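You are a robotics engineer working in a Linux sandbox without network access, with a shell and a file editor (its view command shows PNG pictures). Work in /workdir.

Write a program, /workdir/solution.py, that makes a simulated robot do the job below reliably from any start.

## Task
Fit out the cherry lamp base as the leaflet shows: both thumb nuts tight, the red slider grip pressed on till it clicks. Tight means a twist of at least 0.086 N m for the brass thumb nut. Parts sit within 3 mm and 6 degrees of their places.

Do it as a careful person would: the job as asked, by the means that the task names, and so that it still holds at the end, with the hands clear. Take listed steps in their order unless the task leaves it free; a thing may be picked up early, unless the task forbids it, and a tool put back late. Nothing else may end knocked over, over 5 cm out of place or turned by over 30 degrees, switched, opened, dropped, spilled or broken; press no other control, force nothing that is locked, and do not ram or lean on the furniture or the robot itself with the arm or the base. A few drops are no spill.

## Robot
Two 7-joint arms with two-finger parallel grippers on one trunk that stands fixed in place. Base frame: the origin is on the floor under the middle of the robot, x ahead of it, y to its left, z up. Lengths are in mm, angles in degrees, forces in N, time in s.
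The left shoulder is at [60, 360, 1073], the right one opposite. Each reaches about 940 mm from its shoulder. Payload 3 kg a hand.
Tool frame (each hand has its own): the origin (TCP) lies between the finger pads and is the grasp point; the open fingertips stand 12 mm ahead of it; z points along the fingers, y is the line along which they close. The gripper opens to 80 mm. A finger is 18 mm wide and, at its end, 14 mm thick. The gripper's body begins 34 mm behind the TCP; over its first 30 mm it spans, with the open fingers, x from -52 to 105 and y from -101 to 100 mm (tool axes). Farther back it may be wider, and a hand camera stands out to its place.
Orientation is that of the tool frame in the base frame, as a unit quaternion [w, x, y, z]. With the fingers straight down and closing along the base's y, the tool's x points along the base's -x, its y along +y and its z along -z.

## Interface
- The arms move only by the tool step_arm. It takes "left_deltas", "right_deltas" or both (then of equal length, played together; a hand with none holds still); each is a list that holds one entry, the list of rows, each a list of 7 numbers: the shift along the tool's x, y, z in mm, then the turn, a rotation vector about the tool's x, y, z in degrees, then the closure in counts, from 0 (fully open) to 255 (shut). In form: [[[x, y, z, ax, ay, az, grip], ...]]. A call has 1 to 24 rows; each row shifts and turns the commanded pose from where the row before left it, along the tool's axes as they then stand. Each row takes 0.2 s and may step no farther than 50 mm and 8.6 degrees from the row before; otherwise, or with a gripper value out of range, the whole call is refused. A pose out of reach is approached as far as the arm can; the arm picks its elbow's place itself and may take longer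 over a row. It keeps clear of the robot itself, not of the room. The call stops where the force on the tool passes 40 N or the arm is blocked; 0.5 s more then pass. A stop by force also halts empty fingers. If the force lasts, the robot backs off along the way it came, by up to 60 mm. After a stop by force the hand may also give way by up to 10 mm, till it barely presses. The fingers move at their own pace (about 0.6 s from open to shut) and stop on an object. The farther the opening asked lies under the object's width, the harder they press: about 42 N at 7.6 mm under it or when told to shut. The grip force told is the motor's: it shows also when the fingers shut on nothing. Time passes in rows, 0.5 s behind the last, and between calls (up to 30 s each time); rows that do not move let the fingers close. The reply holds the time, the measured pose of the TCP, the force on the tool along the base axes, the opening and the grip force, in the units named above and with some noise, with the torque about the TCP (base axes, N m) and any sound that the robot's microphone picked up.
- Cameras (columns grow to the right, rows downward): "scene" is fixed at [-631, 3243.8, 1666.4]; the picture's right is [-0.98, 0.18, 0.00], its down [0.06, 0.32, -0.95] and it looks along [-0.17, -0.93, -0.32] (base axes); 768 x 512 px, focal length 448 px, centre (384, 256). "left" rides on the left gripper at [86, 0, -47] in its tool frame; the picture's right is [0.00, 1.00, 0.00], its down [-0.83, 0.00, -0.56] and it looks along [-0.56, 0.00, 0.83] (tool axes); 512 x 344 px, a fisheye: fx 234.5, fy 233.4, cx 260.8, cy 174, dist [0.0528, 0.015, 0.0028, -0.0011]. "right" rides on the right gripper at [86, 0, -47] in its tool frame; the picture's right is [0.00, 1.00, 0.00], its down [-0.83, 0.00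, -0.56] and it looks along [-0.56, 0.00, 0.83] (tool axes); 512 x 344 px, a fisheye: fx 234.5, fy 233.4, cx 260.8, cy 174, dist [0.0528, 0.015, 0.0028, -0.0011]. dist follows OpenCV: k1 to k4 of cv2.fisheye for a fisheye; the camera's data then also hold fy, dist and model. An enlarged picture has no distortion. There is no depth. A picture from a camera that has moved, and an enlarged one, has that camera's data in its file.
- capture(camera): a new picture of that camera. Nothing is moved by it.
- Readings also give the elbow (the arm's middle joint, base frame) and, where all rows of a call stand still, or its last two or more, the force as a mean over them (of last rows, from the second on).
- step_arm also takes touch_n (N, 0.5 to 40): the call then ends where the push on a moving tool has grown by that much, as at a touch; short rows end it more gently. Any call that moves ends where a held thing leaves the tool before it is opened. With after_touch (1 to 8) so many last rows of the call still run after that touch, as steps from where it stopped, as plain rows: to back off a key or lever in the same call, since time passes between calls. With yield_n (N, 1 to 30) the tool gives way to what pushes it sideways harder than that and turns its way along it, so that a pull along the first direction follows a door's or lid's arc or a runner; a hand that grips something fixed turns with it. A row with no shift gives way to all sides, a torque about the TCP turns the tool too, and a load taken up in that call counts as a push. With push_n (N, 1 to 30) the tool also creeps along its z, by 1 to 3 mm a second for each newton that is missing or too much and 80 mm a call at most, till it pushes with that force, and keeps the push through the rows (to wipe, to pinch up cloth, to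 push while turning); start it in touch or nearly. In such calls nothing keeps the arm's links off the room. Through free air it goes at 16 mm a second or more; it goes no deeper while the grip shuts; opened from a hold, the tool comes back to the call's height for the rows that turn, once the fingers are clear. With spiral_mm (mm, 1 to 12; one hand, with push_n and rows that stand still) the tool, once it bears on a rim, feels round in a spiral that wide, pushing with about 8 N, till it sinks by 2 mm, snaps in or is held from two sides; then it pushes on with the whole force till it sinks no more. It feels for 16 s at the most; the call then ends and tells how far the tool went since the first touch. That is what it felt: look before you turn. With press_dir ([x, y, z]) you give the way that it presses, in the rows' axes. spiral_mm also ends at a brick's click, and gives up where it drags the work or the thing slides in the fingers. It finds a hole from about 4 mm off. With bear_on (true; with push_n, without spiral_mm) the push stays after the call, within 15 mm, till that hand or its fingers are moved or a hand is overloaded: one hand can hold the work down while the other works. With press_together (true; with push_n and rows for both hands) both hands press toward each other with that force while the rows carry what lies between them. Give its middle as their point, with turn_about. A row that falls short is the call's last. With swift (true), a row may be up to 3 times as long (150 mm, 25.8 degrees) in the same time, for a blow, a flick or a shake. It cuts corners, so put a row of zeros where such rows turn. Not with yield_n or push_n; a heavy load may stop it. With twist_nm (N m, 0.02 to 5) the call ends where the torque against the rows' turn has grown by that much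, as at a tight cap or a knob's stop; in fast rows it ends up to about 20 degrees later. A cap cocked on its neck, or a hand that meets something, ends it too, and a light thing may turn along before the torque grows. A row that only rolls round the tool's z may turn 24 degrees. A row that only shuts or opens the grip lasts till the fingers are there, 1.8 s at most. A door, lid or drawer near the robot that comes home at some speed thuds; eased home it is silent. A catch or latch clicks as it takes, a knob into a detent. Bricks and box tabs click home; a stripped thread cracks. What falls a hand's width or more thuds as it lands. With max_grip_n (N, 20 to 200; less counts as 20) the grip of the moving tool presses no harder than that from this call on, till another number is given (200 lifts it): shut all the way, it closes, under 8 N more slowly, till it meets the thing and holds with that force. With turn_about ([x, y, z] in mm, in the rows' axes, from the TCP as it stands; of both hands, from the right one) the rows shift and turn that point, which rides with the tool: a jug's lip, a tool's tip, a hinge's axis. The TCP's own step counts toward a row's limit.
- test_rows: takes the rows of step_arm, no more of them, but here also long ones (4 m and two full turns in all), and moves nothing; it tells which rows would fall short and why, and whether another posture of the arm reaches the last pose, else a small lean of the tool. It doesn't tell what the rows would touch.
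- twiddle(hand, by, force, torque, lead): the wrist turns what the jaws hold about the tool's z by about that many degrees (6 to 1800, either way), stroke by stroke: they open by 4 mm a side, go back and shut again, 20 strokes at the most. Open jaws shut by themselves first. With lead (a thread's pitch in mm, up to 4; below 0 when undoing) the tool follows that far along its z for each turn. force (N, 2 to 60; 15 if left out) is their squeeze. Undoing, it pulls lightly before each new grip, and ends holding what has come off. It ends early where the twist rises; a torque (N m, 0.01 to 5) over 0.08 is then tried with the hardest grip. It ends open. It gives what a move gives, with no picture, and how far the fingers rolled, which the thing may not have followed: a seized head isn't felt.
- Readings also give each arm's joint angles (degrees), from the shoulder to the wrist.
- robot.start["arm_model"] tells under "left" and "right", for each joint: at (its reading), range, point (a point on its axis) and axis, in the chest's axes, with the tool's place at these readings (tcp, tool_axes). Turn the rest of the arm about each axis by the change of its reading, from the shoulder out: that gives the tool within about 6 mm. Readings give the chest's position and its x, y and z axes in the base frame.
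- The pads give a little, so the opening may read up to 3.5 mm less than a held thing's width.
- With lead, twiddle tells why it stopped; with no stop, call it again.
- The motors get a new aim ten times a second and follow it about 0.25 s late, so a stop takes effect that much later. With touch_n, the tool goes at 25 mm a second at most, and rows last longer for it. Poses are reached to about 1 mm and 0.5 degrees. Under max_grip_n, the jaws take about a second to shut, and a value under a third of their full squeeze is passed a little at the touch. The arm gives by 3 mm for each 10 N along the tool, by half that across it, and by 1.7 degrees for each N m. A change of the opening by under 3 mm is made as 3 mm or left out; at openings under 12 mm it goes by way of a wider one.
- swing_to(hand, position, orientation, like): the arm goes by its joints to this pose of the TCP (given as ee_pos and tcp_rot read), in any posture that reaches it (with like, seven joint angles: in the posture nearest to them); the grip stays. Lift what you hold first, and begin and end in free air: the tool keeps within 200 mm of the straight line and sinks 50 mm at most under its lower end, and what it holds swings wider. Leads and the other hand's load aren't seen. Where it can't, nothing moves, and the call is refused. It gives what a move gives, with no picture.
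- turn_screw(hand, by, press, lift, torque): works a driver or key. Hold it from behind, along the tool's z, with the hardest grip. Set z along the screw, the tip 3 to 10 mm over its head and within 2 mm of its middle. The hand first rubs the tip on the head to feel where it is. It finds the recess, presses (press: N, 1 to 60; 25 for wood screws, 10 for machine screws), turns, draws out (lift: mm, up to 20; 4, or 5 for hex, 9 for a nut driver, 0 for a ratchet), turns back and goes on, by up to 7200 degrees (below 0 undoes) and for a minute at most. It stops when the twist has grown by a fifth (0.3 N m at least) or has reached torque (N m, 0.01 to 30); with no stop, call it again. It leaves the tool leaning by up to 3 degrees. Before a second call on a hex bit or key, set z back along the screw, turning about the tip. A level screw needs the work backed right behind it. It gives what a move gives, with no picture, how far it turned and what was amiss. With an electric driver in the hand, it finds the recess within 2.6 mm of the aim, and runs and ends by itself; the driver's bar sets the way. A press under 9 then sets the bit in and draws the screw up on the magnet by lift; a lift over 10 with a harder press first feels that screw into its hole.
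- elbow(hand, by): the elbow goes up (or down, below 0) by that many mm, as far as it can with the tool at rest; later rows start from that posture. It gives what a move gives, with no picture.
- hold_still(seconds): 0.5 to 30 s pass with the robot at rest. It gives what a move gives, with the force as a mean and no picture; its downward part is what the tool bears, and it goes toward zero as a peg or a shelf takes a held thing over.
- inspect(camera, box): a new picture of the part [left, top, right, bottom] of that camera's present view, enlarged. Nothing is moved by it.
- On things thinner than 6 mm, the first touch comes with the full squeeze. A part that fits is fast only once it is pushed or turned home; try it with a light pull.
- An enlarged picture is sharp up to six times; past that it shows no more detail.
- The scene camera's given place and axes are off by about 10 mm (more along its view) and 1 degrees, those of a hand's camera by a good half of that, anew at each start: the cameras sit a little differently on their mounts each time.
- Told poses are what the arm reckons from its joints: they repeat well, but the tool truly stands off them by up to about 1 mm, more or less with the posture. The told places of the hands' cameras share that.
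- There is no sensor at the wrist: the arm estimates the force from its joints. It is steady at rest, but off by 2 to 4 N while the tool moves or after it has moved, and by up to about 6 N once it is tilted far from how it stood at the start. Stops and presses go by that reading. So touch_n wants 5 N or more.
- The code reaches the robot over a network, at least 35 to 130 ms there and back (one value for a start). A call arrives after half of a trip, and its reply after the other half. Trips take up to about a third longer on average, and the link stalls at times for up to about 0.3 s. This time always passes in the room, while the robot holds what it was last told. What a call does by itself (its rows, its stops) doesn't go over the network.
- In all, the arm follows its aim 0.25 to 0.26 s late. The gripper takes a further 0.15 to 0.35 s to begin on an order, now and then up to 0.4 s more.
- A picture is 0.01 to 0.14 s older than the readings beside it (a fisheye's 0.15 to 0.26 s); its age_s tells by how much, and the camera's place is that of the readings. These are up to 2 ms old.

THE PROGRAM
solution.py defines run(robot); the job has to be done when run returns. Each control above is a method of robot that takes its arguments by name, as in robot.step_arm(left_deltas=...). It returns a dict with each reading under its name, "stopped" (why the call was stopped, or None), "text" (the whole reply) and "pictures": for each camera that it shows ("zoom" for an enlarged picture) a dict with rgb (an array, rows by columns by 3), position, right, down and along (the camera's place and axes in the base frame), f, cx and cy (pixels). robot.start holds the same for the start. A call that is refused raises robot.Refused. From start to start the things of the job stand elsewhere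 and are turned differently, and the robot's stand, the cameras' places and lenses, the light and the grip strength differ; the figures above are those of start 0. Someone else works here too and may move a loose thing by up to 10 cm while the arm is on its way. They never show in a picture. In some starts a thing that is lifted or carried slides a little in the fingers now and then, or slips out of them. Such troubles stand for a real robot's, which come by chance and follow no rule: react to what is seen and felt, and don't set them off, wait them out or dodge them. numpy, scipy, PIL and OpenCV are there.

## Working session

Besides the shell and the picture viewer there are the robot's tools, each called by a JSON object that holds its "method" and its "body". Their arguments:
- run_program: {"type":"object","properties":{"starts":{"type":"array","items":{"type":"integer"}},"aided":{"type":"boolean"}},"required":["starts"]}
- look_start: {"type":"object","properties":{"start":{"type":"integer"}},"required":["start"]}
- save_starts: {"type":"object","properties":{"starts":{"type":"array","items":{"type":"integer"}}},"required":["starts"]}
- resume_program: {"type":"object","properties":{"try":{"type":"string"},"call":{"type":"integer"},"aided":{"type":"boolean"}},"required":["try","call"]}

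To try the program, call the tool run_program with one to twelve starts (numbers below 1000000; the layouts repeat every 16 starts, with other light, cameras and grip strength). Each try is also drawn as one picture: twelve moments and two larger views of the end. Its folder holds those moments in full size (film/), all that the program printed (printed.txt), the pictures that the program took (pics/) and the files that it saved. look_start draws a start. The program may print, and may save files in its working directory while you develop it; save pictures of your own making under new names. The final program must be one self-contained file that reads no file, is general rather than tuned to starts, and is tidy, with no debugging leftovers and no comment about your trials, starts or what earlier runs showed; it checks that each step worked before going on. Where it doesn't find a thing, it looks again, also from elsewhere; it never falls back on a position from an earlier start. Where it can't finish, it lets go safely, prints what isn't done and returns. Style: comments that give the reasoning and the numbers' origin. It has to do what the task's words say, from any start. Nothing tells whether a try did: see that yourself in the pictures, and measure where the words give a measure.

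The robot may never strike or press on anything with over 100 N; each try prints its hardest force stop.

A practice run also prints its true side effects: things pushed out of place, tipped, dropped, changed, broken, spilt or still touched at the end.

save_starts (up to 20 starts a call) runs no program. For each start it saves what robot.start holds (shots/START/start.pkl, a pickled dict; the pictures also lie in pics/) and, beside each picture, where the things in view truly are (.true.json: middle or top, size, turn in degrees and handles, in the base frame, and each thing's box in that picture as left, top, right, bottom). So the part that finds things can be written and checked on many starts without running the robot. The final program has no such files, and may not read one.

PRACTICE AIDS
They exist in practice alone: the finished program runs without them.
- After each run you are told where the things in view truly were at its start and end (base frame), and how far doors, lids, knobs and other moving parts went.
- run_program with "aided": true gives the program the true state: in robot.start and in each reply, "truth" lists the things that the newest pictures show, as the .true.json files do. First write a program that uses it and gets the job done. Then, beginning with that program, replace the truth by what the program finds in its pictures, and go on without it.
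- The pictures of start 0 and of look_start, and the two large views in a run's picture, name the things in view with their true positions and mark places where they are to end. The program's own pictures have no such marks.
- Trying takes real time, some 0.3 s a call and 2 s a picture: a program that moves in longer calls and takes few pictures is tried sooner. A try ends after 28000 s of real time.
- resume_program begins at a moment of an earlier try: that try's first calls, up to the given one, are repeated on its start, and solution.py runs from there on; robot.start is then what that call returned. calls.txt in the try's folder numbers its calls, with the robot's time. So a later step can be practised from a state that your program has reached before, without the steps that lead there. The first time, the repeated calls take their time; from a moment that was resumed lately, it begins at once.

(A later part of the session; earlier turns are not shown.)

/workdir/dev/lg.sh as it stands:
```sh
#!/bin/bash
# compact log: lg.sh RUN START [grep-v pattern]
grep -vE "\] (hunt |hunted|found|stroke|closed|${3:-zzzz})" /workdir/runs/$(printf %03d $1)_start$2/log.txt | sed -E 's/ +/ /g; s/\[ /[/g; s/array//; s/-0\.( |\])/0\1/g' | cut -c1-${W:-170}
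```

{"method": "run_program", "body": {"starts": [66,63,75,76,77,78,79,80,81,82,83,84]}}

```text
start 66: the program ran to its end; ended at 1028 s after 524 calls; force stops 0; side effects: none; picture: runs/047_start66/film.png
truly, at the start (base frame, mm): cherry lamp base middle [811.0, -231.0, 785.0], turned -83.0 degrees; pocket liner middle [844.0, 46.0, 753.0], turned 101.0 degrees; dimmer module middle [623.0, 6.0, 760.0], turned 74.0 degrees; dimmer insert middle [589.0, -131.0, 745.0], turned -35.0 degrees; stepped switch plate middle [792.0, -462.0, 756.0], turned 0.0 degrees; pierced dome middle [568.0, -324.0, 758.0], turned 24.0 degrees; brass thumb nut middle [639.0, -194.0, 745.0], turned 15.0 degrees; brass thumb nut middle [656.0, -455.0, 745.0], turned -132.0 degrees; slider grip middle [625.0, -496.0, 746.0], turned 99.0 degrees; dusting brush middle [662.0, 110.0, 775.0], turned -90.0 degrees; small buffing block middle [587.0, 150.0, 758.0], turned -84.0 degrees; filler wax stick middle [652.0, 170.0, 771.0], turned -90.0 degrees; sealed polish flask middle [712.0, 165.0, 776.0], turned -90.0 degrees; sealed wax pot middle [787.0, 160.0, 757.0], turned -90.0 degrees; care caddy middle [711.0, 325.0, 755.0], turned -90.0 degrees
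truly, at the end (base frame, mm): cherry lamp base middle [808.0, -231.0, 785.0], turned -83.0 degrees; pocket liner middle [782.0, -234.0, 769.0], turned -83.0 degrees; dimmer module middle [782.0, -234.0, 783.0], turned -83.0 degrees; dimmer insert middle [782.0, -234.0, 791.0], turned -83.0 degrees; stepped switch plate middle [782.0, -234.0, 790.0], turned -83.0 degrees; pierced dome middle [858.0, -225.0, 804.0], turned 31.0 degrees; brass thumb nut middle [777.0, -189.0, 799.0], turned 68.0 degrees; brass thumb nut middle [788.0, -280.0, 799.0], turned -116.0 degrees
Setback: the pocket liner is not seen to sit in its place.
The lamp base is fitted out.

start 63: the program ran to its end; ended at 16327 s after 6169 calls; force stops 0; side effects: none; picture: runs/047_start63/film.png
truly, at the start (base frame, mm): cherry lamp base middle [772.0, -163.0, 785.0], turned -90.0 degrees; pocket liner middle [719.0, 83.0, 753.0], turned -172.0 degrees; dimmer module middle [603.0, 86.0, 760.0], turned -168.0 degrees; dimmer insert middle [586.0, -177.0, 745.0], turned 46.0 degrees; stepped switch plate middle [792.0, -412.0, 756.0], turned 0.0 degrees; pierced dome middle [607.0, -321.0, 758.0], turned 137.0 degrees; brass thumb nut middle [897.0, -281.0, 745.0], turned -118.0 degrees; slider grip middle [658.0, -122.0, 746.0], turned -74.0 degrees; dusting brush middle [662.0, 160.0, 775.0], turned -90.0 degrees; filler wax stick middle [652.0, 220.0, 771.0], turned -90.0 degrees; small buffing block middle [587.0, 200.0, 758.0], turned -84.0 degrees; sealed polish flask middle [712.0, 215.0, 776.0], turned -90.0 degrees; sealed wax pot middle [787.0, 210.0, 757.0], turned -90.0 degrees; care caddy middle [711.0, 375.0, 755.0], turned -90.0 degrees
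truly, at the end (base frame, mm): cherry lamp base middle [770.0, -163.0, 785.0], turned -90.0 degrees; dimmer module middle [745.0, -163.0, 783.0], turned 90.0 degrees; dimmer insert middle [744.0, -163.0, 791.0], turned -91.0 degrees; stepped switch plate middle [744.0, -163.0, 790.0], turned -90.0 degrees; pierced dome middle [534.0, -431.0, 758.0], turned 133.0 degrees; brass thumb nut middle [744.0, -117.0, 799.0], turned -74.0 degrees; brass thumb nut middle [744.0, -209.0, 799.0], turned 113.0 degrees; slider grip middle [745.0, -163.0, 804.0], turned -90.0 degrees
Setback: the pocket liner is not seen to sit in its place.
Setback: the right hand was stopped on its way up: stopped in row 5 (right hand): the held thing left the tool; the commanded pose is now the measured one.
Setback: the pierced dome is never where it was seen.
Setback: the pierced dome is never where it was seen.
Setback: the pierced dome is never where it was seen.
Setback: the pierced dome is never where it was seen.
Setback: the pierced dome is never where it was seen.
Setback: the pierced dome is never where it was seen.
Setback: the pierced dome is never where it was seen.
Not done: pierced dome.

start 75: the program ran to its end; ended at 953 s after 539 calls; force stops 0; side effects: none; picture: runs/047_start75/film.png
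truly, at the start (base frame, mm): cherry lamp base middle [772.0, -190.0, 785.0], turned -90.0 degrees; pocket liner middle [761.0, 131.0, 753.0], turned 176.0 degrees; dimmer module middle [771.0, 15.0, 760.0], turned -143.0 degrees; dimmer insert middle [880.0, 117.0, 745.0], turned -66.0 degrees; stepped switch plate middle [792.0, -412.0, 756.0], turned 0.0 degrees; pierced dome middle [613.0, -343.0, 758.0], turned -161.0 degrees; brass thumb nut middle [602.0, -178.0, 745.0], turned 70.0 degrees; brass thumb nut middle [885.0, -322.0, 745.0], turned 45.0 degrees; slider grip middle [636.0, -253.0, 746.0], turned -78.0 degrees; care caddy middle [711.0, 375.0, 755.0], turned -90.0 degrees
truly, at the end (base frame, mm): cherry lamp base middle [770.0, -190.0, 785.0], turned -90.0 degrees; pocket liner middle [745.0, -190.0, 769.0], turned 90.0 degrees; dimmer module middle [745.0, -191.0, 783.0], turned 90.0 degrees; dimmer insert middle [744.0, -190.0, 791.0], turned 90.0 degrees; stepped switch plate middle [745.0, -189.0, 790.0], turned -91.0 degrees; pierced dome middle [821.0, -189.0, 804.0], turned -161.0 degrees; brass thumb nut middle [744.0, -144.0, 799.0], turned 119.0 degrees; brass thumb nut middle [745.0, -236.0, 799.0], turned 84.0 degrees; slider grip middle [745.0, -191.0, 804.0], turned -89.0 degrees
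The lamp base is fitted out.

start 76: the program ran to its end; ended at 4769 s after 2203 calls; force stops 0; side effects: dm knob on the floor; picture: runs/047_start76/film.png
truly, at the start (base frame, mm): cherry lamp base middle [750.0, -203.0, 785.0], turned -84.0 degrees; pocket liner middle [714.0, 90.0, 753.0], turned 65.0 degrees; dimmer module middle [591.0, 68.0, 760.0], turned 79.0 degrees; dimmer insert middle [879.0, 103.0, 745.0], turned 126.0 degrees; stepped switch plate middle [791.0, -415.0, 756.0], turned -4.0 degrees; pierced dome middle [585.0, -275.0, 758.0], turned 42.0 degrees; brass thumb nut middle [589.0, -19.0, 745.0], turned 100.0 degrees; brass thumb nut middle [754.0, -484.0, 745.0], turned -73.0 degrees; slider grip middle [850.0, -32.0, 746.0], turned 84.0 degrees; small buffing block middle [587.0, 200.0, 758.0], turned -84.0 degrees; dusting brush middle [662.0, 160.0, 775.0], turned -90.0 degrees; filler wax stick middle [652.0, 220.0, 771.0], turned -90.0 degrees; sealed polish flask middle [712.0, 215.0, 776.0], turned -90.0 degrees; sealed wax pot middle [787.0, 210.0, 757.0], turned -90.0 degrees; care caddy middle [711.0, 375.0, 755.0], turned -90.0 degrees
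truly, at the end (base frame, mm): cherry lamp base middle [749.0, -205.0, 785.0], turned -84.0 degrees; dimmer module middle [723.0, -207.0, 783.0], turned -84.0 degrees; dimmer insert middle [723.0, -206.0, 791.0], turned -83.0 degrees; stepped switch plate middle [724.0, -207.0, 790.0], turned -84.0 degrees; pierced dome middle [585.0, -275.0, 758.0], turned 42.0 degrees; brass thumb nut middle [718.0, -162.0, 799.0], turned 152.0 degrees; brass thumb nut middle [728.0, -253.0, 799.0], turned 40.0 degrees
Setback: the pocket liner is not seen to sit in its place.
Setback: the left arm was stopped on its way: stopped (left hand): the held thing left the tool; the commanded pose is now the measured one.
Setback: the slider grip is not to be seen.
Setback: the slider grip is not to be seen.
Setback: the slider grip is not to be seen.
Setback: the slider grip is not to be seen.
Setback: the slider grip is not to be seen.
Setback: the slider grip is not to be seen.
Setback: the slider grip is not to be seen.
Not done: slider grip, pierced dome.

start 77: the program ran to its end; ended at 971 s after 511 calls; force stops 0; side effects: none; picture: runs/047_start77/film.png
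truly, at the start (base frame, mm): cherry lamp base middle [757.0, 320.0, 785.0], turned -43.0 degrees; pocket liner middle [506.0, 294.0, 753.0], turned -18.0 degrees; dimmer module middle [554.0, 472.0, 760.0], turned -85.0 degrees; dimmer insert middle [427.0, 398.0, 745.0], turned -119.0 degrees; stepped switch plate middle [922.0, 198.0, 756.0], turned 45.0 degrees; pierced dome middle [838.0, 48.0, 758.0], turned -150.0 degrees; brass thumb nut middle [733.0, 163.0, 745.0], turned -168.0 degrees; brass thumb nut middle [768.0, 114.0, 745.0], turned 43.0 degrees; slider grip middle [661.0, 119.0, 746.0], turned -11.0 degrees; dusting brush middle [426.0, 511.0, 775.0], turned -45.0 degrees; sealed polish flask middle [422.0, 585.0, 776.0], turned -45.0 degrees; filler wax stick middle [376.0, 546.0, 771.0], turned -45.0 degrees; small buffing block middle [344.0, 486.0, 758.0], turned -39.0 degrees; sealed wax pot middle [479.0, 634.0, 757.0], turned -45.0 degrees; care caddy middle [308.0, 697.0, 755.0], turned -45.0 degrees
truly, at the end (base frame, mm): cherry lamp base middle [756.0, 319.0, 785.0], turned -43.0 degrees; pocket liner middle [738.0, 300.0, 769.0], turned -43.0 degrees; dimmer module middle [738.0, 301.0, 783.0], turned 137.0 degrees; dimmer insert middle [738.0, 300.0, 791.0], turned 137.0 degrees; stepped switch plate middle [738.0, 300.0, 790.0], turned -43.0 degrees; pierced dome middle [791.0, 355.0, 804.0], turned -88.0 degrees; brass thumb nut middle [772.0, 268.0, 799.0], turned -119.0 degrees; brass thumb nut middle [705.0, 331.0, 799.0], turned -45.0 degrees; slider grip middle [738.0, 301.0, 804.0], turned -43.0 degrees; dusting brush middle [426.0, 511.0, 775.0], turned -45.0 degrees; filler wax stick middle [376.0, 546.0, 771.0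], turned -45.0 degrees; sealed polish flask middle [422.0, 585.0, 776.0], turned -45.0 degrees; small buffing block middle [344.0, 486.0, 758.0], turned -39.0 degrees; sealed wax pot middle [479.0, 634.0, 757.0], turned -45.0 degrees; care caddy middle [308.0, 697.0, 755.0], turned -45.0 degrees
Setback: the fingers closed to 0.0 mm on the thumb nut, not to 15.8.
The lamp base is fitted out.

start 78: the program ran to its end; ended at 1153 s after 735 calls; force stops 0; side effects: none; picture: runs/047_start78/film.png
truly, at the start (base frame, mm): cherry lamp base middle [751.0, -192.0, 785.0], turned -85.0 degrees; pocket liner middle [821.0, 13.0, 753.0], turned 2.0 degrees; dimmer module middle [721.0, 67.0, 760.0], turned -75.0 degrees; dimmer insert middle [574.0, -1.0, 745.0], turned -84.0 degrees; stepped switch plate middle [792.0, -415.0, 756.0], turned 6.0 degrees; pierced dome middle [575.0, -211.0, 758.0], turned -176.0 degrees; brass thumb nut middle [765.0, -371.0, 745.0], turned 84.0 degrees; brass thumb nut middle [649.0, -507.0, 745.0], turned -170.0 degrees; slider grip middle [665.0, -413.0, 746.0], turned 104.0 degrees; dusting brush middle [662.0, 160.0, 775.0], turned -90.0 degrees; small buffing block middle [587.0, 200.0, 758.0], turned -84.0 degrees; filler wax stick middle [652.0, 220.0, 771.0], turned -90.0 degrees; sealed polish flask middle [712.0, 215.0, 776.0], turned -90.0 degrees; sealed wax pot middle [787.0, 210.0, 757.0], turned -90.0 degrees
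truly, at the end (base frame, mm): cherry lamp base middle [749.0, -192.0, 785.0], turned -85.0 degrees; dimmer module middle [724.0, -194.0, 783.0], turned 95.0 degrees; dimmer insert middle [724.0, -195.0, 791.0], turned -85.0 degrees; stepped switch plate middle [724.0, -194.0, 790.0], turned 95.0 degrees; pierced dome middle [799.0, -188.0, 804.0], turned -171.0 degrees; brass thumb nut middle [728.0, -240.0, 799.0], turned -129.0 degrees; brass thumb nut middle [719.0, -149.0, 799.0], turned -17.0 degrees; slider grip middle [724.0, -194.0, 804.0], turned 95.0 degrees
Setback: the switch plate does not go into its place.
The lamp base is fitted out.

start 79: the program ran to its end; ended at 994 s after 570 calls; force stops 0; side effects: none; picture: runs/047_start79/film.png
truly, at the start (base frame, mm): cherry lamp base middle [772.0, -163.0, 785.0], turned -90.0 degrees; pocket liner middle [719.0, 83.0, 753.0], turned -172.0 degrees; dimmer module middle [603.0, 86.0, 760.0], turned -168.0 degrees; dimmer insert middle [586.0, -177.0, 745.0], turned 46.0 degrees; stepped switch plate middle [792.0, -412.0, 756.0], turned 0.0 degrees; pierced dome middle [607.0, -321.0, 758.0], turned 137.0 degrees; slider grip middle [658.0, -122.0, 746.0], turned -74.0 degrees; small buffing block middle [587.0, 200.0, 758.0], turned -84.0 degrees; dusting brush middle [662.0, 160.0, 775.0], turned -90.0 degrees; filler wax stick middle [652.0, 220.0, 771.0], turned -90.0 degrees; sealed polish flask middle [712.0, 215.0, 776.0], turned -90.0 degrees; sealed wax pot middle [787.0, 210.0, 757.0], turned -90.0 degrees
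truly, at the end (base frame, mm): cherry lamp base middle [769.0, -163.0, 785.0], turned -90.0 degrees; pocket liner middle [743.0, -163.0, 769.0], turned 90.0 degrees; dimmer insert middle [743.0, -164.0, 791.0], turned -90.0 degrees; stepped switch plate middle [744.0, -164.0, 790.0], turned -90.0 degrees; pierced dome middle [818.0, -163.0, 804.0], turned 137.0 degrees; brass thumb nut middle [743.0, -117.0, 799.0], turned 157.0 degrees; brass thumb nut middle [743.0, -209.0, 799.0], turned 117.0 degrees; slider grip middle [743.0, -164.0, 804.0], turned -90.0 degrees
The lamp base is fitted out.

start 80: the program ran to its end; ended at 1009 s after 545 calls; force stops 0; side effects: none; picture: runs/047_start80/film.png
truly, at the start (base frame, mm): cherry lamp base middle [742.0, -187.0, 785.0], turned -95.0 degrees; pocket liner middle [785.0, 135.0, 753.0], turned 161.0 degrees; dimmer module middle [673.0, 109.0, 760.0], turned 5.0 degrees; dimmer insert middle [632.0, 46.0, 745.0], turned 11.0 degrees; stepped switch plate middle [790.0, -407.0, 756.0], turned -2.0 degrees; pierced dome middle [568.0, -483.0, 758.0], turned -151.0 degrees; brass thumb nut middle [695.0, 16.0, 745.0], turned 157.0 degrees; brass thumb nut middle [543.0, -110.0, 745.0], turned -111.0 degrees; slider grip middle [609.0, -392.0, 746.0], turned -12.0 degrees; small buffing block middle [587.0, 200.0, 758.0], turned -84.0 degrees; dusting brush middle [662.0, 160.0, 775.0], turned -90.0 degrees; filler wax stick middle [652.0, 220.0, 771.0], turned -90.0 degrees; sealed polish flask middle [712.0, 215.0, 776.0], turned -90.0 degrees; sealed wax pot middle [787.0, 210.0, 757.0], turned -90.0 degrees
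truly, at the end (base frame, mm): cherry lamp base middle [740.0, -187.0, 785.0], turned -95.0 degrees; pocket liner middle [714.0, -184.0, 769.0], turned 85.0 degrees; dimmer module middle [714.0, -185.0, 783.0], turned -95.0 degrees; dimmer insert middle [714.0, -185.0, 791.0], turned 85.0 degrees; stepped switch plate middle [714.0, -184.0, 790.0], turned 85.0 degrees; pierced dome middle [791.0, -191.0, 804.0], turned -71.0 degrees; brass thumb nut middle [711.0, -231.0, 799.0], turned -118.0 degrees; brass thumb nut middle [719.0, -139.0, 799.0], turned -65.0 degrees; slider grip middle [714.0, -185.0, 804.0], turned 85.0 degrees
The lamp base is fitted out.

start 81: the program ran to its end; ended at 889 s after 496 calls; force stops 0; side effects: none; picture: runs/047_start81/film.png
truly, at the start (base frame, mm): cherry lamp base middle [785.0, -172.0, 785.0], turned -99.0 degrees; pocket liner middle [630.0, -115.0, 753.0], turned -169.0 degrees; dimmer module middle [790.0, 17.0, 760.0], turned -2.0 degrees; dimmer insert middle [632.0, 72.0, 745.0], turned -55.0 degrees; stepped switch plate middle [792.0, -412.0, 756.0], turned 0.0 degrees; pierced dome middle [561.0, -325.0, 758.0], turned -21.0 degrees; brass thumb nut middle [623.0, -442.0, 745.0], turned 168.0 degrees; brass thumb nut middle [696.0, -431.0, 745.0], turned 127.0 degrees; slider grip middle [642.0, -260.0, 746.0], turned 43.0 degrees; dusting brush middle [662.0, 160.0, 775.0], turned -90.0 degrees; small buffing block middle [587.0, 200.0, 758.0], turned -84.0 degrees; filler wax stick middle [652.0, 220.0, 771.0], turned -90.0 degrees; sealed polish flask middle [712.0, 215.0, 776.0], turned -90.0 degrees; sealed wax pot middle [787.0, 210.0, 757.0], turned -90.0 degrees
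truly, at the end (base frame, mm): cherry lamp base middle [782.0, -172.0, 785.0], turned -99.0 degrees; pocket liner middle [756.0, -169.0, 769.0], turned -99.0 degrees; dimmer module middle [756.0, -167.0, 783.0], turned 81.0 degrees; dimmer insert middle [756.0, -168.0, 791.0], turned 82.0 degrees; stepped switch plate middle [756.0, -169.0, 790.0], turned 82.0 degrees; pierced dome middle [832.0, -180.0, 804.0], turned -15.0 degrees; brass thumb nut middle [749.0, -214.0, 799.0], turned -179.0 degrees; slider grip middle [756.0, -167.0, 804.0], turned 81.0 degrees
The lamp base is fitted out.

start 82: the program ran to its end; ended at 2284 s after 1209 calls; force stops 0; side effects: none; picture: runs/047_start82/film.png
truly, at the start (base frame, mm): cherry lamp base middle [811.0, -231.0, 785.0], turned -83.0 degrees; pocket liner middle [844.0, 46.0, 753.0], turned 101.0 degrees; dimmer module middle [623.0, 6.0, 760.0], turned 74.0 degrees; dimmer insert middle [589.0, -130.0, 745.0], turned -35.0 degrees; stepped switch plate middle [792.0, -462.0, 756.0], turned 0.0 degrees; pierced dome middle [568.0, -324.0, 758.0], turned 24.0 degrees; brass thumb nut middle [639.0, -194.0, 745.0], turned 15.0 degrees; brass thumb nut middle [656.0, -454.0, 745.0], turned -132.0 degrees; slider grip middle [625.0, -496.0, 746.0], turned 99.0 degrees; small buffing block middle [587.0, 150.0, 758.0], turned -84.0 degrees; dusting brush middle [662.0, 110.0, 775.0], turned -90.0 degrees; filler wax stick middle [652.0, 170.0, 771.0], turned -90.0 degrees; sealed polish flask middle [712.0, 165.0, 776.0], turned -90.0 degrees
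truly, at the end (base frame, mm): cherry lamp base middle [811.0, -231.0, 785.0], turned -83.0 degrees; pocket liner middle [785.0, -234.0, 769.0], turned 97.0 degrees; dimmer module middle [785.0, -233.0, 783.0], turned -83.0 degrees; dimmer insert middle [785.0, -233.0, 791.0], turned -83.0 degrees; stepped switch plate middle [786.0, -233.0, 790.0], turned -83.0 degrees; pierced dome middle [861.0, -225.0, 804.0], turned 31.0 degrees; brass thumb nut middle [780.0, -188.0, 799.0], turned 49.0 degrees; brass thumb nut middle [791.0, -280.0, 799.0], turned -125.0 degrees
Setback: the fingers closed to 0.0 mm on the slider grip, not to 26.7.
Setback: the right arm has no clear way to [ 686. -552.  823.].
Setback: no grasp on the slider grip leaves room at its seat.
Setback: no grasp on the slider grip leaves room at its seat.
The lamp base is fitted out.

start 83: the program ran to its end; ended at 1000 s after 543 calls; force stops 0; side effects: none; picture: runs/047_start83/film.png
truly, at the start (base frame, mm): cherry lamp base middle [781.0, -205.0, 785.0], turned -94.0 degrees; pocket liner middle [794.0, 48.0, 753.0], turned -131.0 degrees; dimmer module middle [595.0, 8.0, 760.0], turned 175.0 degrees; dimmer insert middle [535.0, -186.0, 745.0], turned 95.0 degrees; stepped switch plate middle [793.0, -417.0, 756.0], turned 0.0 degrees; pierced dome middle [605.0, -309.0, 758.0], turned -127.0 degrees; brass thumb nut middle [865.0, 19.0, 745.0], turned 180.0 degrees; brass thumb nut middle [644.0, -76.0, 745.0], turned -41.0 degrees; slider grip middle [724.0, 146.0, 746.0], turned 41.0 degrees; dusting brush middle [662.0, 160.0, 775.0], turned -90.0 degrees; filler wax stick middle [652.0, 220.0, 771.0], turned -90.0 degrees; small buffing block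 middle [587.0, 200.0, 758.0], turned -84.0 degrees; sealed polish flask middle [712.0, 215.0, 776.0], turned -90.0 degrees; sealed wax pot middle [787.0, 210.0, 757.0], turned -90.0 degrees; care caddy middle [711.0, 375.0, 755.0], turned -90.0 degrees
truly, at the end (base frame, mm): cherry lamp base middle [780.0, -205.0, 785.0], turned -95.0 degrees; pocket liner middle [754.0, -203.0, 769.0], turned -95.0 degrees; dimmer module middle [754.0, -203.0, 783.0], turned -94.0 degrees; dimmer insert middle [754.0, -203.0, 791.0], turned -95.0 degrees; stepped switch plate middle [753.0, -204.0, 790.0], turned 85.0 degrees; pierced dome middle [829.0, -209.0, 804.0], turned -132.0 degrees; brass thumb nut middle [750.0, -249.0, 799.0], turned -140.0 degrees; brass thumb nut middle [757.0, -157.0, 799.0], turned 5.0 degrees; slider grip middle [754.0, -203.0, 804.0], turned 85.0 degrees
Setback: the right hand was stopped on its way up: stopped in row 3 (right hand): the held thing left the tool; the commanded pose is now the measured one.
The lamp base is fitted out.

start 84: the program ran to its end; ended at 1852 s after 897 calls; force stops 0; side effects: none; picture: runs/047_start84/film.png
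truly, at the start (base frame, mm): cherry lamp base middle [771.0, -186.0, 785.0], turned -103.0 degrees; pocket liner middle [824.0, 137.0, 753.0], turned -16.0 degrees; dimmer module middle [719.0, 8.0, 760.0], turned -6.0 degrees; dimmer insert middle [607.0, -73.0, 745.0], turned -116.0 degrees; stepped switch plate middle [792.0, -412.0, 756.0], turned 0.0 degrees; pierced dome middle [670.0, -417.0, 758.0], turned -154.0 degrees; brass thumb nut middle [575.0, -204.0, 745.0], turned 10.0 degrees; brass thumb nut middle [876.0, -423.0, 745.0], turned 148.0 degrees; slider grip middle [611.0, 12.0, 746.0], turned 75.0 degrees; dusting brush middle [662.0, 160.0, 775.0], turned -90.0 degrees; small buffing block middle [587.0, 200.0, 758.0], turned -84.0 degrees; filler wax stick middle [652.0, 220.0, 771.0], turned -90.0 degrees; sealed polish flask middle [712.0, 215.0, 776.0], turned -90.0 degrees; sealed wax pot middle [787.0, 210.0, 757.0], turned -90.0 degrees; care caddy middle [711.0, 375.0, 755.0], turned -90.0 degrees
truly, at the end (base frame, mm): cherry lamp base middle [769.0, -187.0, 785.0], turned -103.0 degrees; pocket liner middle [744.0, -181.0, 769.0], turned 77.0 degrees; dimmer module middle [744.0, -180.0, 783.0], turned 76.0 degrees; dimmer insert middle [744.0, -181.0, 791.0], turned -103.0 degrees; stepped switch plate middle [745.0, -181.0, 790.0], turned 77.0 degrees; pierced dome middle [818.0, -198.0, 804.0], turned -152.0 degrees; brass thumb nut middle [755.0, -136.0, 799.0], turned 54.0 degrees; brass thumb nut middle [734.0, -226.0, 799.0], turned -178.0 degrees; slider grip middle [744.0, -180.0, 804.0], turned 77.0 degrees
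Setback: the left hand was stopped on its way up: stopped in row 4 (left hand): the held thing left the tool; the commanded pose is now the measured one.
Setback: the left arm has no clear way to [632.  62. 836.].
Setback: the left arm was stopped on its way: stopped (left hand): the held thing left the tool; the commanded pose is now the measured one.
The lamp base is fitted out.
```

```bash
cd /workdir/dev && W=170 ./lg.sh 47 63 | sed -n '/checkpoint slider/,$p' | grep -v " hunt pierced" | head -50; echo; for s in 66 63 76; do W=170 ./lg.sh 47 $s | sed -n '/plan pocket/,/checkpoint pocket/p' | grep -v " hunt pocket\|hunted"; done
```

```text
[1129 c663] checkpoint slider grip
[1129 c663] plan pierced dome right merit 14.1 w 47.2 cost 0.0 at [0. 0. 20.] leans 0 0 yaws 0 0 clear [12. 8.] elbow [0. 0.] to seat
[1137 c667] sight pierced dome 0.46 [-1.2 0.83 0.05 0. 0. 0. ] #65
[1143 c672] down [0.7 0 0.5] [-0.6, -0.5, 0.7] 0.0 0.3 -0.4
[1146 c676] load pierced dome 0.63 [-0.04 0.04 0.2 0.01 0.24 0 ] 45.3 w 0.0 -0.06 #66
[1149 c678] STOP: step_arm stopped in row 5 (right hand): the held thing left the tool; the commanded pose is now the
[1150 c679] checkpoint TROUBLE the right hand was stopped on its way up: stopped in row 5 (right hand): the held thing left the tool; the commanded pose is now the measur
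[1172 c696] result pierced dome 31 0.43 [535.4 -430.03 778.13 61.38 -157.34 6.34] 168
[1233 c736] findbase 0.44 [0.56 -0.02 0.39 0.01 0.01 0.02]
[1256 c749] result pierced dome 0
[1306 c764] result pierced dome 0
[1357 c779] result pierced dome 0
[1408 c794] findbase 0.48 [-0.29 -0.2 0.18 0. 0. -0.01]
[1408 c794] result pierced dome 0
[1460 c809] result pierced dome 0
[1511 c824] result pierced dome 0
[1562 c839] findbase 0.45 [0.69 0.1 0.23 -0.01 0.02 -0.14]
[1562 c839] result pierced dome 0
[1620 c856] result pierced dome 0
[1671 c871] result pierced dome 0
[1671 c871] plan pierced dome right merit -2.4 w 47.2 cost 0.0 at [4. 0. 5.] leans 26 48 yaws 0 0 clear [12. 12.] elbow [-25. 0.] to (([582., -397.]), 99)
[1712 c877] sight pierced dome 0.19 [3.99 0.85 0.08 0 0. 0 ] #71
[1730 c890] result pierced dome 30 0.43 [535.36 -429.89 778.13 65.2 -156.6 6.34] 169
[1793 c930] findbase 0.44 [-0.35 0.15 0.34 0.02 0.01 0.11]
[1817 c943] result pierced dome 0
[1868 c958] result pierced dome 0
[1919 c973] result pierced dome 0
[1969 c988] findbase 0.48 [-0.33 -0.16 0.21 0.01 0. 0.01]
[1969 c988] result pierced dome 0
[2021 c1003] result pierced dome 0
[2072 c1018] result pierced dome 0
[2123 c1033] findbase 0.45 [0.64 0.09 0.27 -0.01 0.01 -0.04]
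[2123 c1033] result pierced dome 0
[2179 c1050] result pierced dome 0
[2229 c1065] result pierced dome 0
[2229 c1065] plan pierced dome right merit -2.5 w 47.2 cost 0.0 at [4. 0. 5.] leans 26 48 yaws 2 0 clear [12. 12.] elbow [-25. 0.] to (([582., -397.]), 99)
[2269 c1071] sight pierced dome 0.21 [2.06 0.96 0 0. 0 0. ] #76
[2287 c1084] result pierced dome 32 0.44 [534.72 -429.61 778.13 94.65 -140.7 10.12] 168
[2349 c1124] findbase 0.44 [-0.35 0.03 0.32 0.02 0.02 0.05]
[2372 c1137] result pierced dome 0
[2422 c1152] result pierced dome 0
[2472 c1167] result pierced dome 0
[2521 c1182] findbase 0.48 [-0.2 -0.06 0.12 0 0.01 0.09]
[2521 c1182] result pierced dome 0
[2572 c1197] result pierced dome 0
[2622 c1212] result pierced dome 0
[2672 c1227] findbase 0.45 [0.6 -0.12 0.29 -0.01 0.01 -0.08]
[2672 c1227] result pierced dome 0
[2729 c1244] result pierced dome 0
[2779 c1259] result pierced dome 0

[58 c53] plan pocket liner left merit 8.0 w 67.0 cost 0.0 at [0 -3. 32.] leans 20 20 yaws 11 0 clear [12. 12.] elbow [0. 0.] to (([759., 11.]), 0)
[87 c58] sight pocket liner 0.45 [-0.77 0.15 -0.12 0 0. 0.46] #1
[93 c63] down [-0.1 0.2 -0.4] [-1.0, 2.9, -0.9] -0.1 0.9 -0.0
[96 c66] load pocket liner 0.54 [0.18 -0.02 0.75 -0.14 -0.4 -0.01] 65.7 w 0.02 0.47 #2
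[102 c71] load pocket liner 0.66 [0.15 0 0.05 0.07 -0.05 -0.05] 65.7 #3
[110 c78] down [0.2 0.6 1.1] [-0.7, 1.9, 2.2] -0.1 0.3 -0.2 -0.4 0.3
[115 c82] plan pocket liner right merit 10.9 w 42.6 cost 0.0 at [0. 0. 30.] leans 0 0 yaws -90 -83 clear [12. 3.] elbow [-25. 0.] to seat
[126 c88] sight pocket liner 0.23 [-0.28 0.52 0.03 0 0. -0.19] #4
[156 c106] result pocket liner 101 0.51 [800.77 71.54 740.3 0 0 -95.34] 0
[156 c106] plan pocket liner left merit 8.8 w 42.6 cost 0.0 at [0. 0. 30.] leans 0 0 yaws 85 0 clear [12. 12.] elbow [0. 0.] to (([759., 11.]), 0)
[199 c113] sight pocket liner 0.49 [-0.41 0.45 -0.07 0. 0 0.05] #9
[205 c118] down [0. 1.1 -0.5] [0.0, -0.4, 0.6] 0.1 0.6 0.2
[208 c121] load pocket liner 0.38 [0.55 0.03 0.75 -0.02 -0.14 0.09] 42.0 w 0.07 1.18 #10
[215 c126] load pocket liner 0.52 [0.18 -0.14 0.21 -0.03 0.27 0.14] 42.0 #11
[223 c133] down [0.6 -0.1 0.8] [-0.7, 0.0, 1.1] -0.4 0.0 0.3 0.6 -0.3
[228 c137] plan pocket liner right merit 11.0 w 42.6 cost 0.0 at [0. 0. 30.] leans 0 0 yaws 0 -83 clear [12. 3.] elbow [0. 0.] to seat
[238 c142] sight pocket liner 0.44 [0.95 -0.15 -0.06 0 0 -0.43] #12
[245 c147] down [0. -0.4 0 ] [1.1, 1.4, 1.1] 0.9 0.3 -0.5
[248 c151] load pocket liner 0.55 [0.34 -0.34 0.2 0.11 0.13 0.04] 42.0 w 0.0 0.42 #13
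[255 c156] load pocket liner 0.61 [0.01 0.07 -0.01 -0.05 -0.21 0.09] 42.0 #14
[255 c157] base 0.65 [0.13 -0.09 0. 0. 0 0.03] #15
[270 c173] down [0.4 0.3 0.4] [-0.3, 0.9, 1.6] 0.9 -0.2 0.1 -0.2 -0.1 0.1 0.0 0.1 -0.6 0.1 0.3 0.3 0.4 0.3
[276 c179] base 0.64 [0.4 0.26 0. 0. 0 0.09] #16
[276 c180] check pocket liner 0.31 [0.03 0.42 -0.54 -0.09 -0.63 0.37] True #17
[276 c180] checkpoint TROUBLE the pocket liner is not seen to sit in its place
[293 c193] findbase 0.58 [-0.53 -0.15 0 0.01 0.01 -0.17]
[293 c193] result pocket liner 87 0.56 [784.39 -234.54 756.95 0. 0. -83.05] 0
[293 c193] checkpoint pocket liner
[99 c94] plan pocket liner right merit 10.8 w 42.6 cost 0.0 at [0. 0. 30.] leans 0 0 yaws 8 -90 clear [8. 3.] elbow [0. 0.] to seat
[112 c100] sight pocket liner 0.43 [0.11 -0.18 -0.04 0 0 -0.11] #1
[118 c105] down [0.2 0.3 -0.1] [0.0, 0.1, 1.8] 0.9 -0.6 0.4
[121 c109] load pocket liner 0.46 [0.3 -0.11 0.01 -0.01 0.24 -0.07] 41.7 w 0.01 0.45 #2
[128 c114] load pocket liner 0.57 [0.03 0.08 -0.06 -0.01 -0.14 -0.05] 41.7 #3
[128 c115] base 0.57 [-0.12 0.05 0.01 0. 0. 0.09] #4
[142 c131] down [0.2 -0.1 0.2] [0.2, 0.2, 1.6] -0.1 0.1 0.2 0.1 0.5 -0.4 0.3 0.3 0.2 0.4 0.2 0.2 0.3 0.1
[148 c137] base 0.58 [0.52 -0.03 0. 0. 0. 0.12] #5
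[148 c138] check pocket liner 0.31 [-0.21 0.28 -0.51 -0.34 -0.46 0.07] True #6
[148 c138] checkpoint TROUBLE the pocket liner is not seen to sit in its place
[165 c151] findbase 0.5 [-0.5 0. 0.1 0. 0.02 -0.13]
[165 c151] result pocket liner 59 0.46 [746.34 -161.99 756.26 0. 0. -89.41] 0
[226 c191] findbase 0.51 [0.17 0.3 -0.11 0. 0. -0.04]
[280 c234] findbase 0.54 [-0.2 -0.46 0.06 0.01 0.01 -0.07]
[305 c248] findbase 0.53 [0.12 0.03 -0.01 0.01 -0.01 0.12]
[305 c248] result pocket liner 93 0.6 [746.42 -161.81 756.28 0. 0. -89.82] 0
[305 c248] checkpoint pocket liner
[58 c53] plan pocket liner right merit 8.6 w 42.6 cost 0.0 at [-2. 0. 32.] leans 17 17 yaws 64 -84 clear [12. 5.] elbow [0. -25.] to seat
[72 c57] sight pocket liner 0.44 [-0.47 1.76 0.29 0 0. 0.66] #1
[79 c62] down [0.1 0.2 -0.3] [-0.5, -0.4, -0.4] -0.5 0.2 0.4
[81 c65] load pocket liner 0.41 [0.2 0.65 0.92 0.03 0.47 0.44] 41.8 w -0.04 1.44 #2
[91 c71] load pocket liner 0.36 [-0.1 -0.07 -3.35 -0.02 -1.2 -0.08] 41.8 #3
[91 c72] base 0.56 [-0.26 -0.27 0 0. 0. -0.01] #4
[98 c79] down [0.3 0.2 15.9] [-3.6, -1.8, 8.6] 0.5 0.1 0.2 -0.0 1.0 2.4
[101 c82] load pocket liner 0.39 [-0.15 -0.22 0.05 -0.07 0.27 -0.15] 41.8 #5
[106 c88] down [-0.2 -0.3 15. ] [0.1, -1.4, 2.5] 0.4 -0.6 -0.1 0.4 0.3 1.5
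[108 c91] load pocket liner 0.49 [-0.18 -0.2 0.1 -0.1 0.1 0.03] 41.8 #6
[114 c97] down [0.2 0 16. ] [-1.2, 0.0, 4.9] 0.4 0.5 -0.6 0.0 1.2 2.5
[116 c100] load pocket liner 0.54 [-0.14 -0.06 0.07 -0.02 0.08 -0.09] 41.8 #7
[121 c106] down [-0.1 -0.1 15.9] [-0.9, -2.2, 5.6] 0.1 0.6 0.1 -0.1 1.0 2.4
[124 c109] load pocket liner 0.55 [-0.1 -0.02 0.05 -0.01 0.14 -0.07] 41.8 #8
[129 c115] down [0.6 -0.6 15.3] [-0.6, -1.6, 4.6] 0.8 -0.3 -0.0 0.1 0.7 1.8
[131 c118] load pocket liner 0.55 [-0.07 -0.02 0.01 0.01 0.06 -0.02] 41.8 #9
[144 c133] down [-0.1 0. 0.6] [0.3, 0.1, 2.4] -0.0 0.6 -0.2 0.2 0.5 0.3 0.3 0.3 0.6 0.6 0.5 0.3 0.4 0.6
[150 c139] base 0.66 [0.34 -0.2 0 0. 0. 0.05] #10
[150 c140] check pocket liner 0.3 [0.06 0.08 -0.35 0.2 0.03 0.78] False #11
[150 c140] checkpoint TROUBLE the pocket liner is not seen to sit in its place
[168 c153] findbase 0.52 [-0.09 0.57 -0.66 -0.01 0 -0.04]
[168 c153] result pocket liner 83 0.56 [724.64 -204.99 758.17 0. 0. -83.07] 0
[168 c153] checkpoint pocket liner
```

```bash
cd /workdir/dev && W=200 ./lg.sh 47 76 | sed -n '/plan slider/,$p' | head -14; grep -n "" ../runs/047_start76/calls.txt | sed -n '1,2p' | cut -c1-300
```

```text
[909 c468] plan slider grip right merit -7.7 w 11.9 cost 6.5 at [-1. -4. 22.] leans 28 28 yaws -5 -29 clear [2. 12.] elbow [0. 0.] to (([713., 43.]), 0)
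[919 c472] sight slider grip 0.51 [1.47 -0.02 0.03 0 0. 0.75] #52
[925 c477] down [-0.2 0.3 0.1] [-2.2, 0.1, 1.9] -0.5 0.4 -0.2
[928 c480] load slider grip 0.38 [0.01 -0.47 0.06 -0.05 0.05 0.1 ] 11.2 w 0.02 3.06 #53
[934 c485] load slider grip 0.38 [0 0.04 1.96 0.01 0.43 -0.05] 11.2 #54
[941 c491] down [-0.2 0.1 3.3] [-1.7, -2.4, 5.0] 0.0 0.3 -0.4 0.3 1.7
[975 c512] result slider grip 49 0.49 [707.58 37.07 746.42 -47.67 82.25 45.67] 92
[975 c512] plan slider grip left merit -1.0 w 26.7 cost 1.818033988749895 at [13. 0. 13.] leans 22 48 yaws -120 0 clear [5. 8.] elbow [0. 0.] to (([583., 33.]), 22)
[1008 c516] sight slider grip 0.68 [-0.42 -0.99 0.04 0. 0 0.92] #59
[1014 c521] down [-0.1 -0.1 0.1] [-0.2, -0.6, -1.3] -0.8 0.1 0.7
[1018 c525] load slider grip 0.52 [0. 0.17 -0.17 -0.04 0.08 0.06] 25.9 w 0.0 -0.34 #60
[1027 c531] load slider grip 0.61 [-0.06 0.01 2.59 0. 1.93 -0.02] 25.9 #61
[1035 c538] down [0.5 -0.3 2.4] [-3.1, 3.3, 4.6] 0.5 -0.2 0.1 -0.1 0.9
[1065 c558] result slider grip 39 0.45 [578.81 34.22 745.95 121.18 -5.83 127.48] 87
1:1 2.1 s inspect
2:2 2.4 s inspect
```

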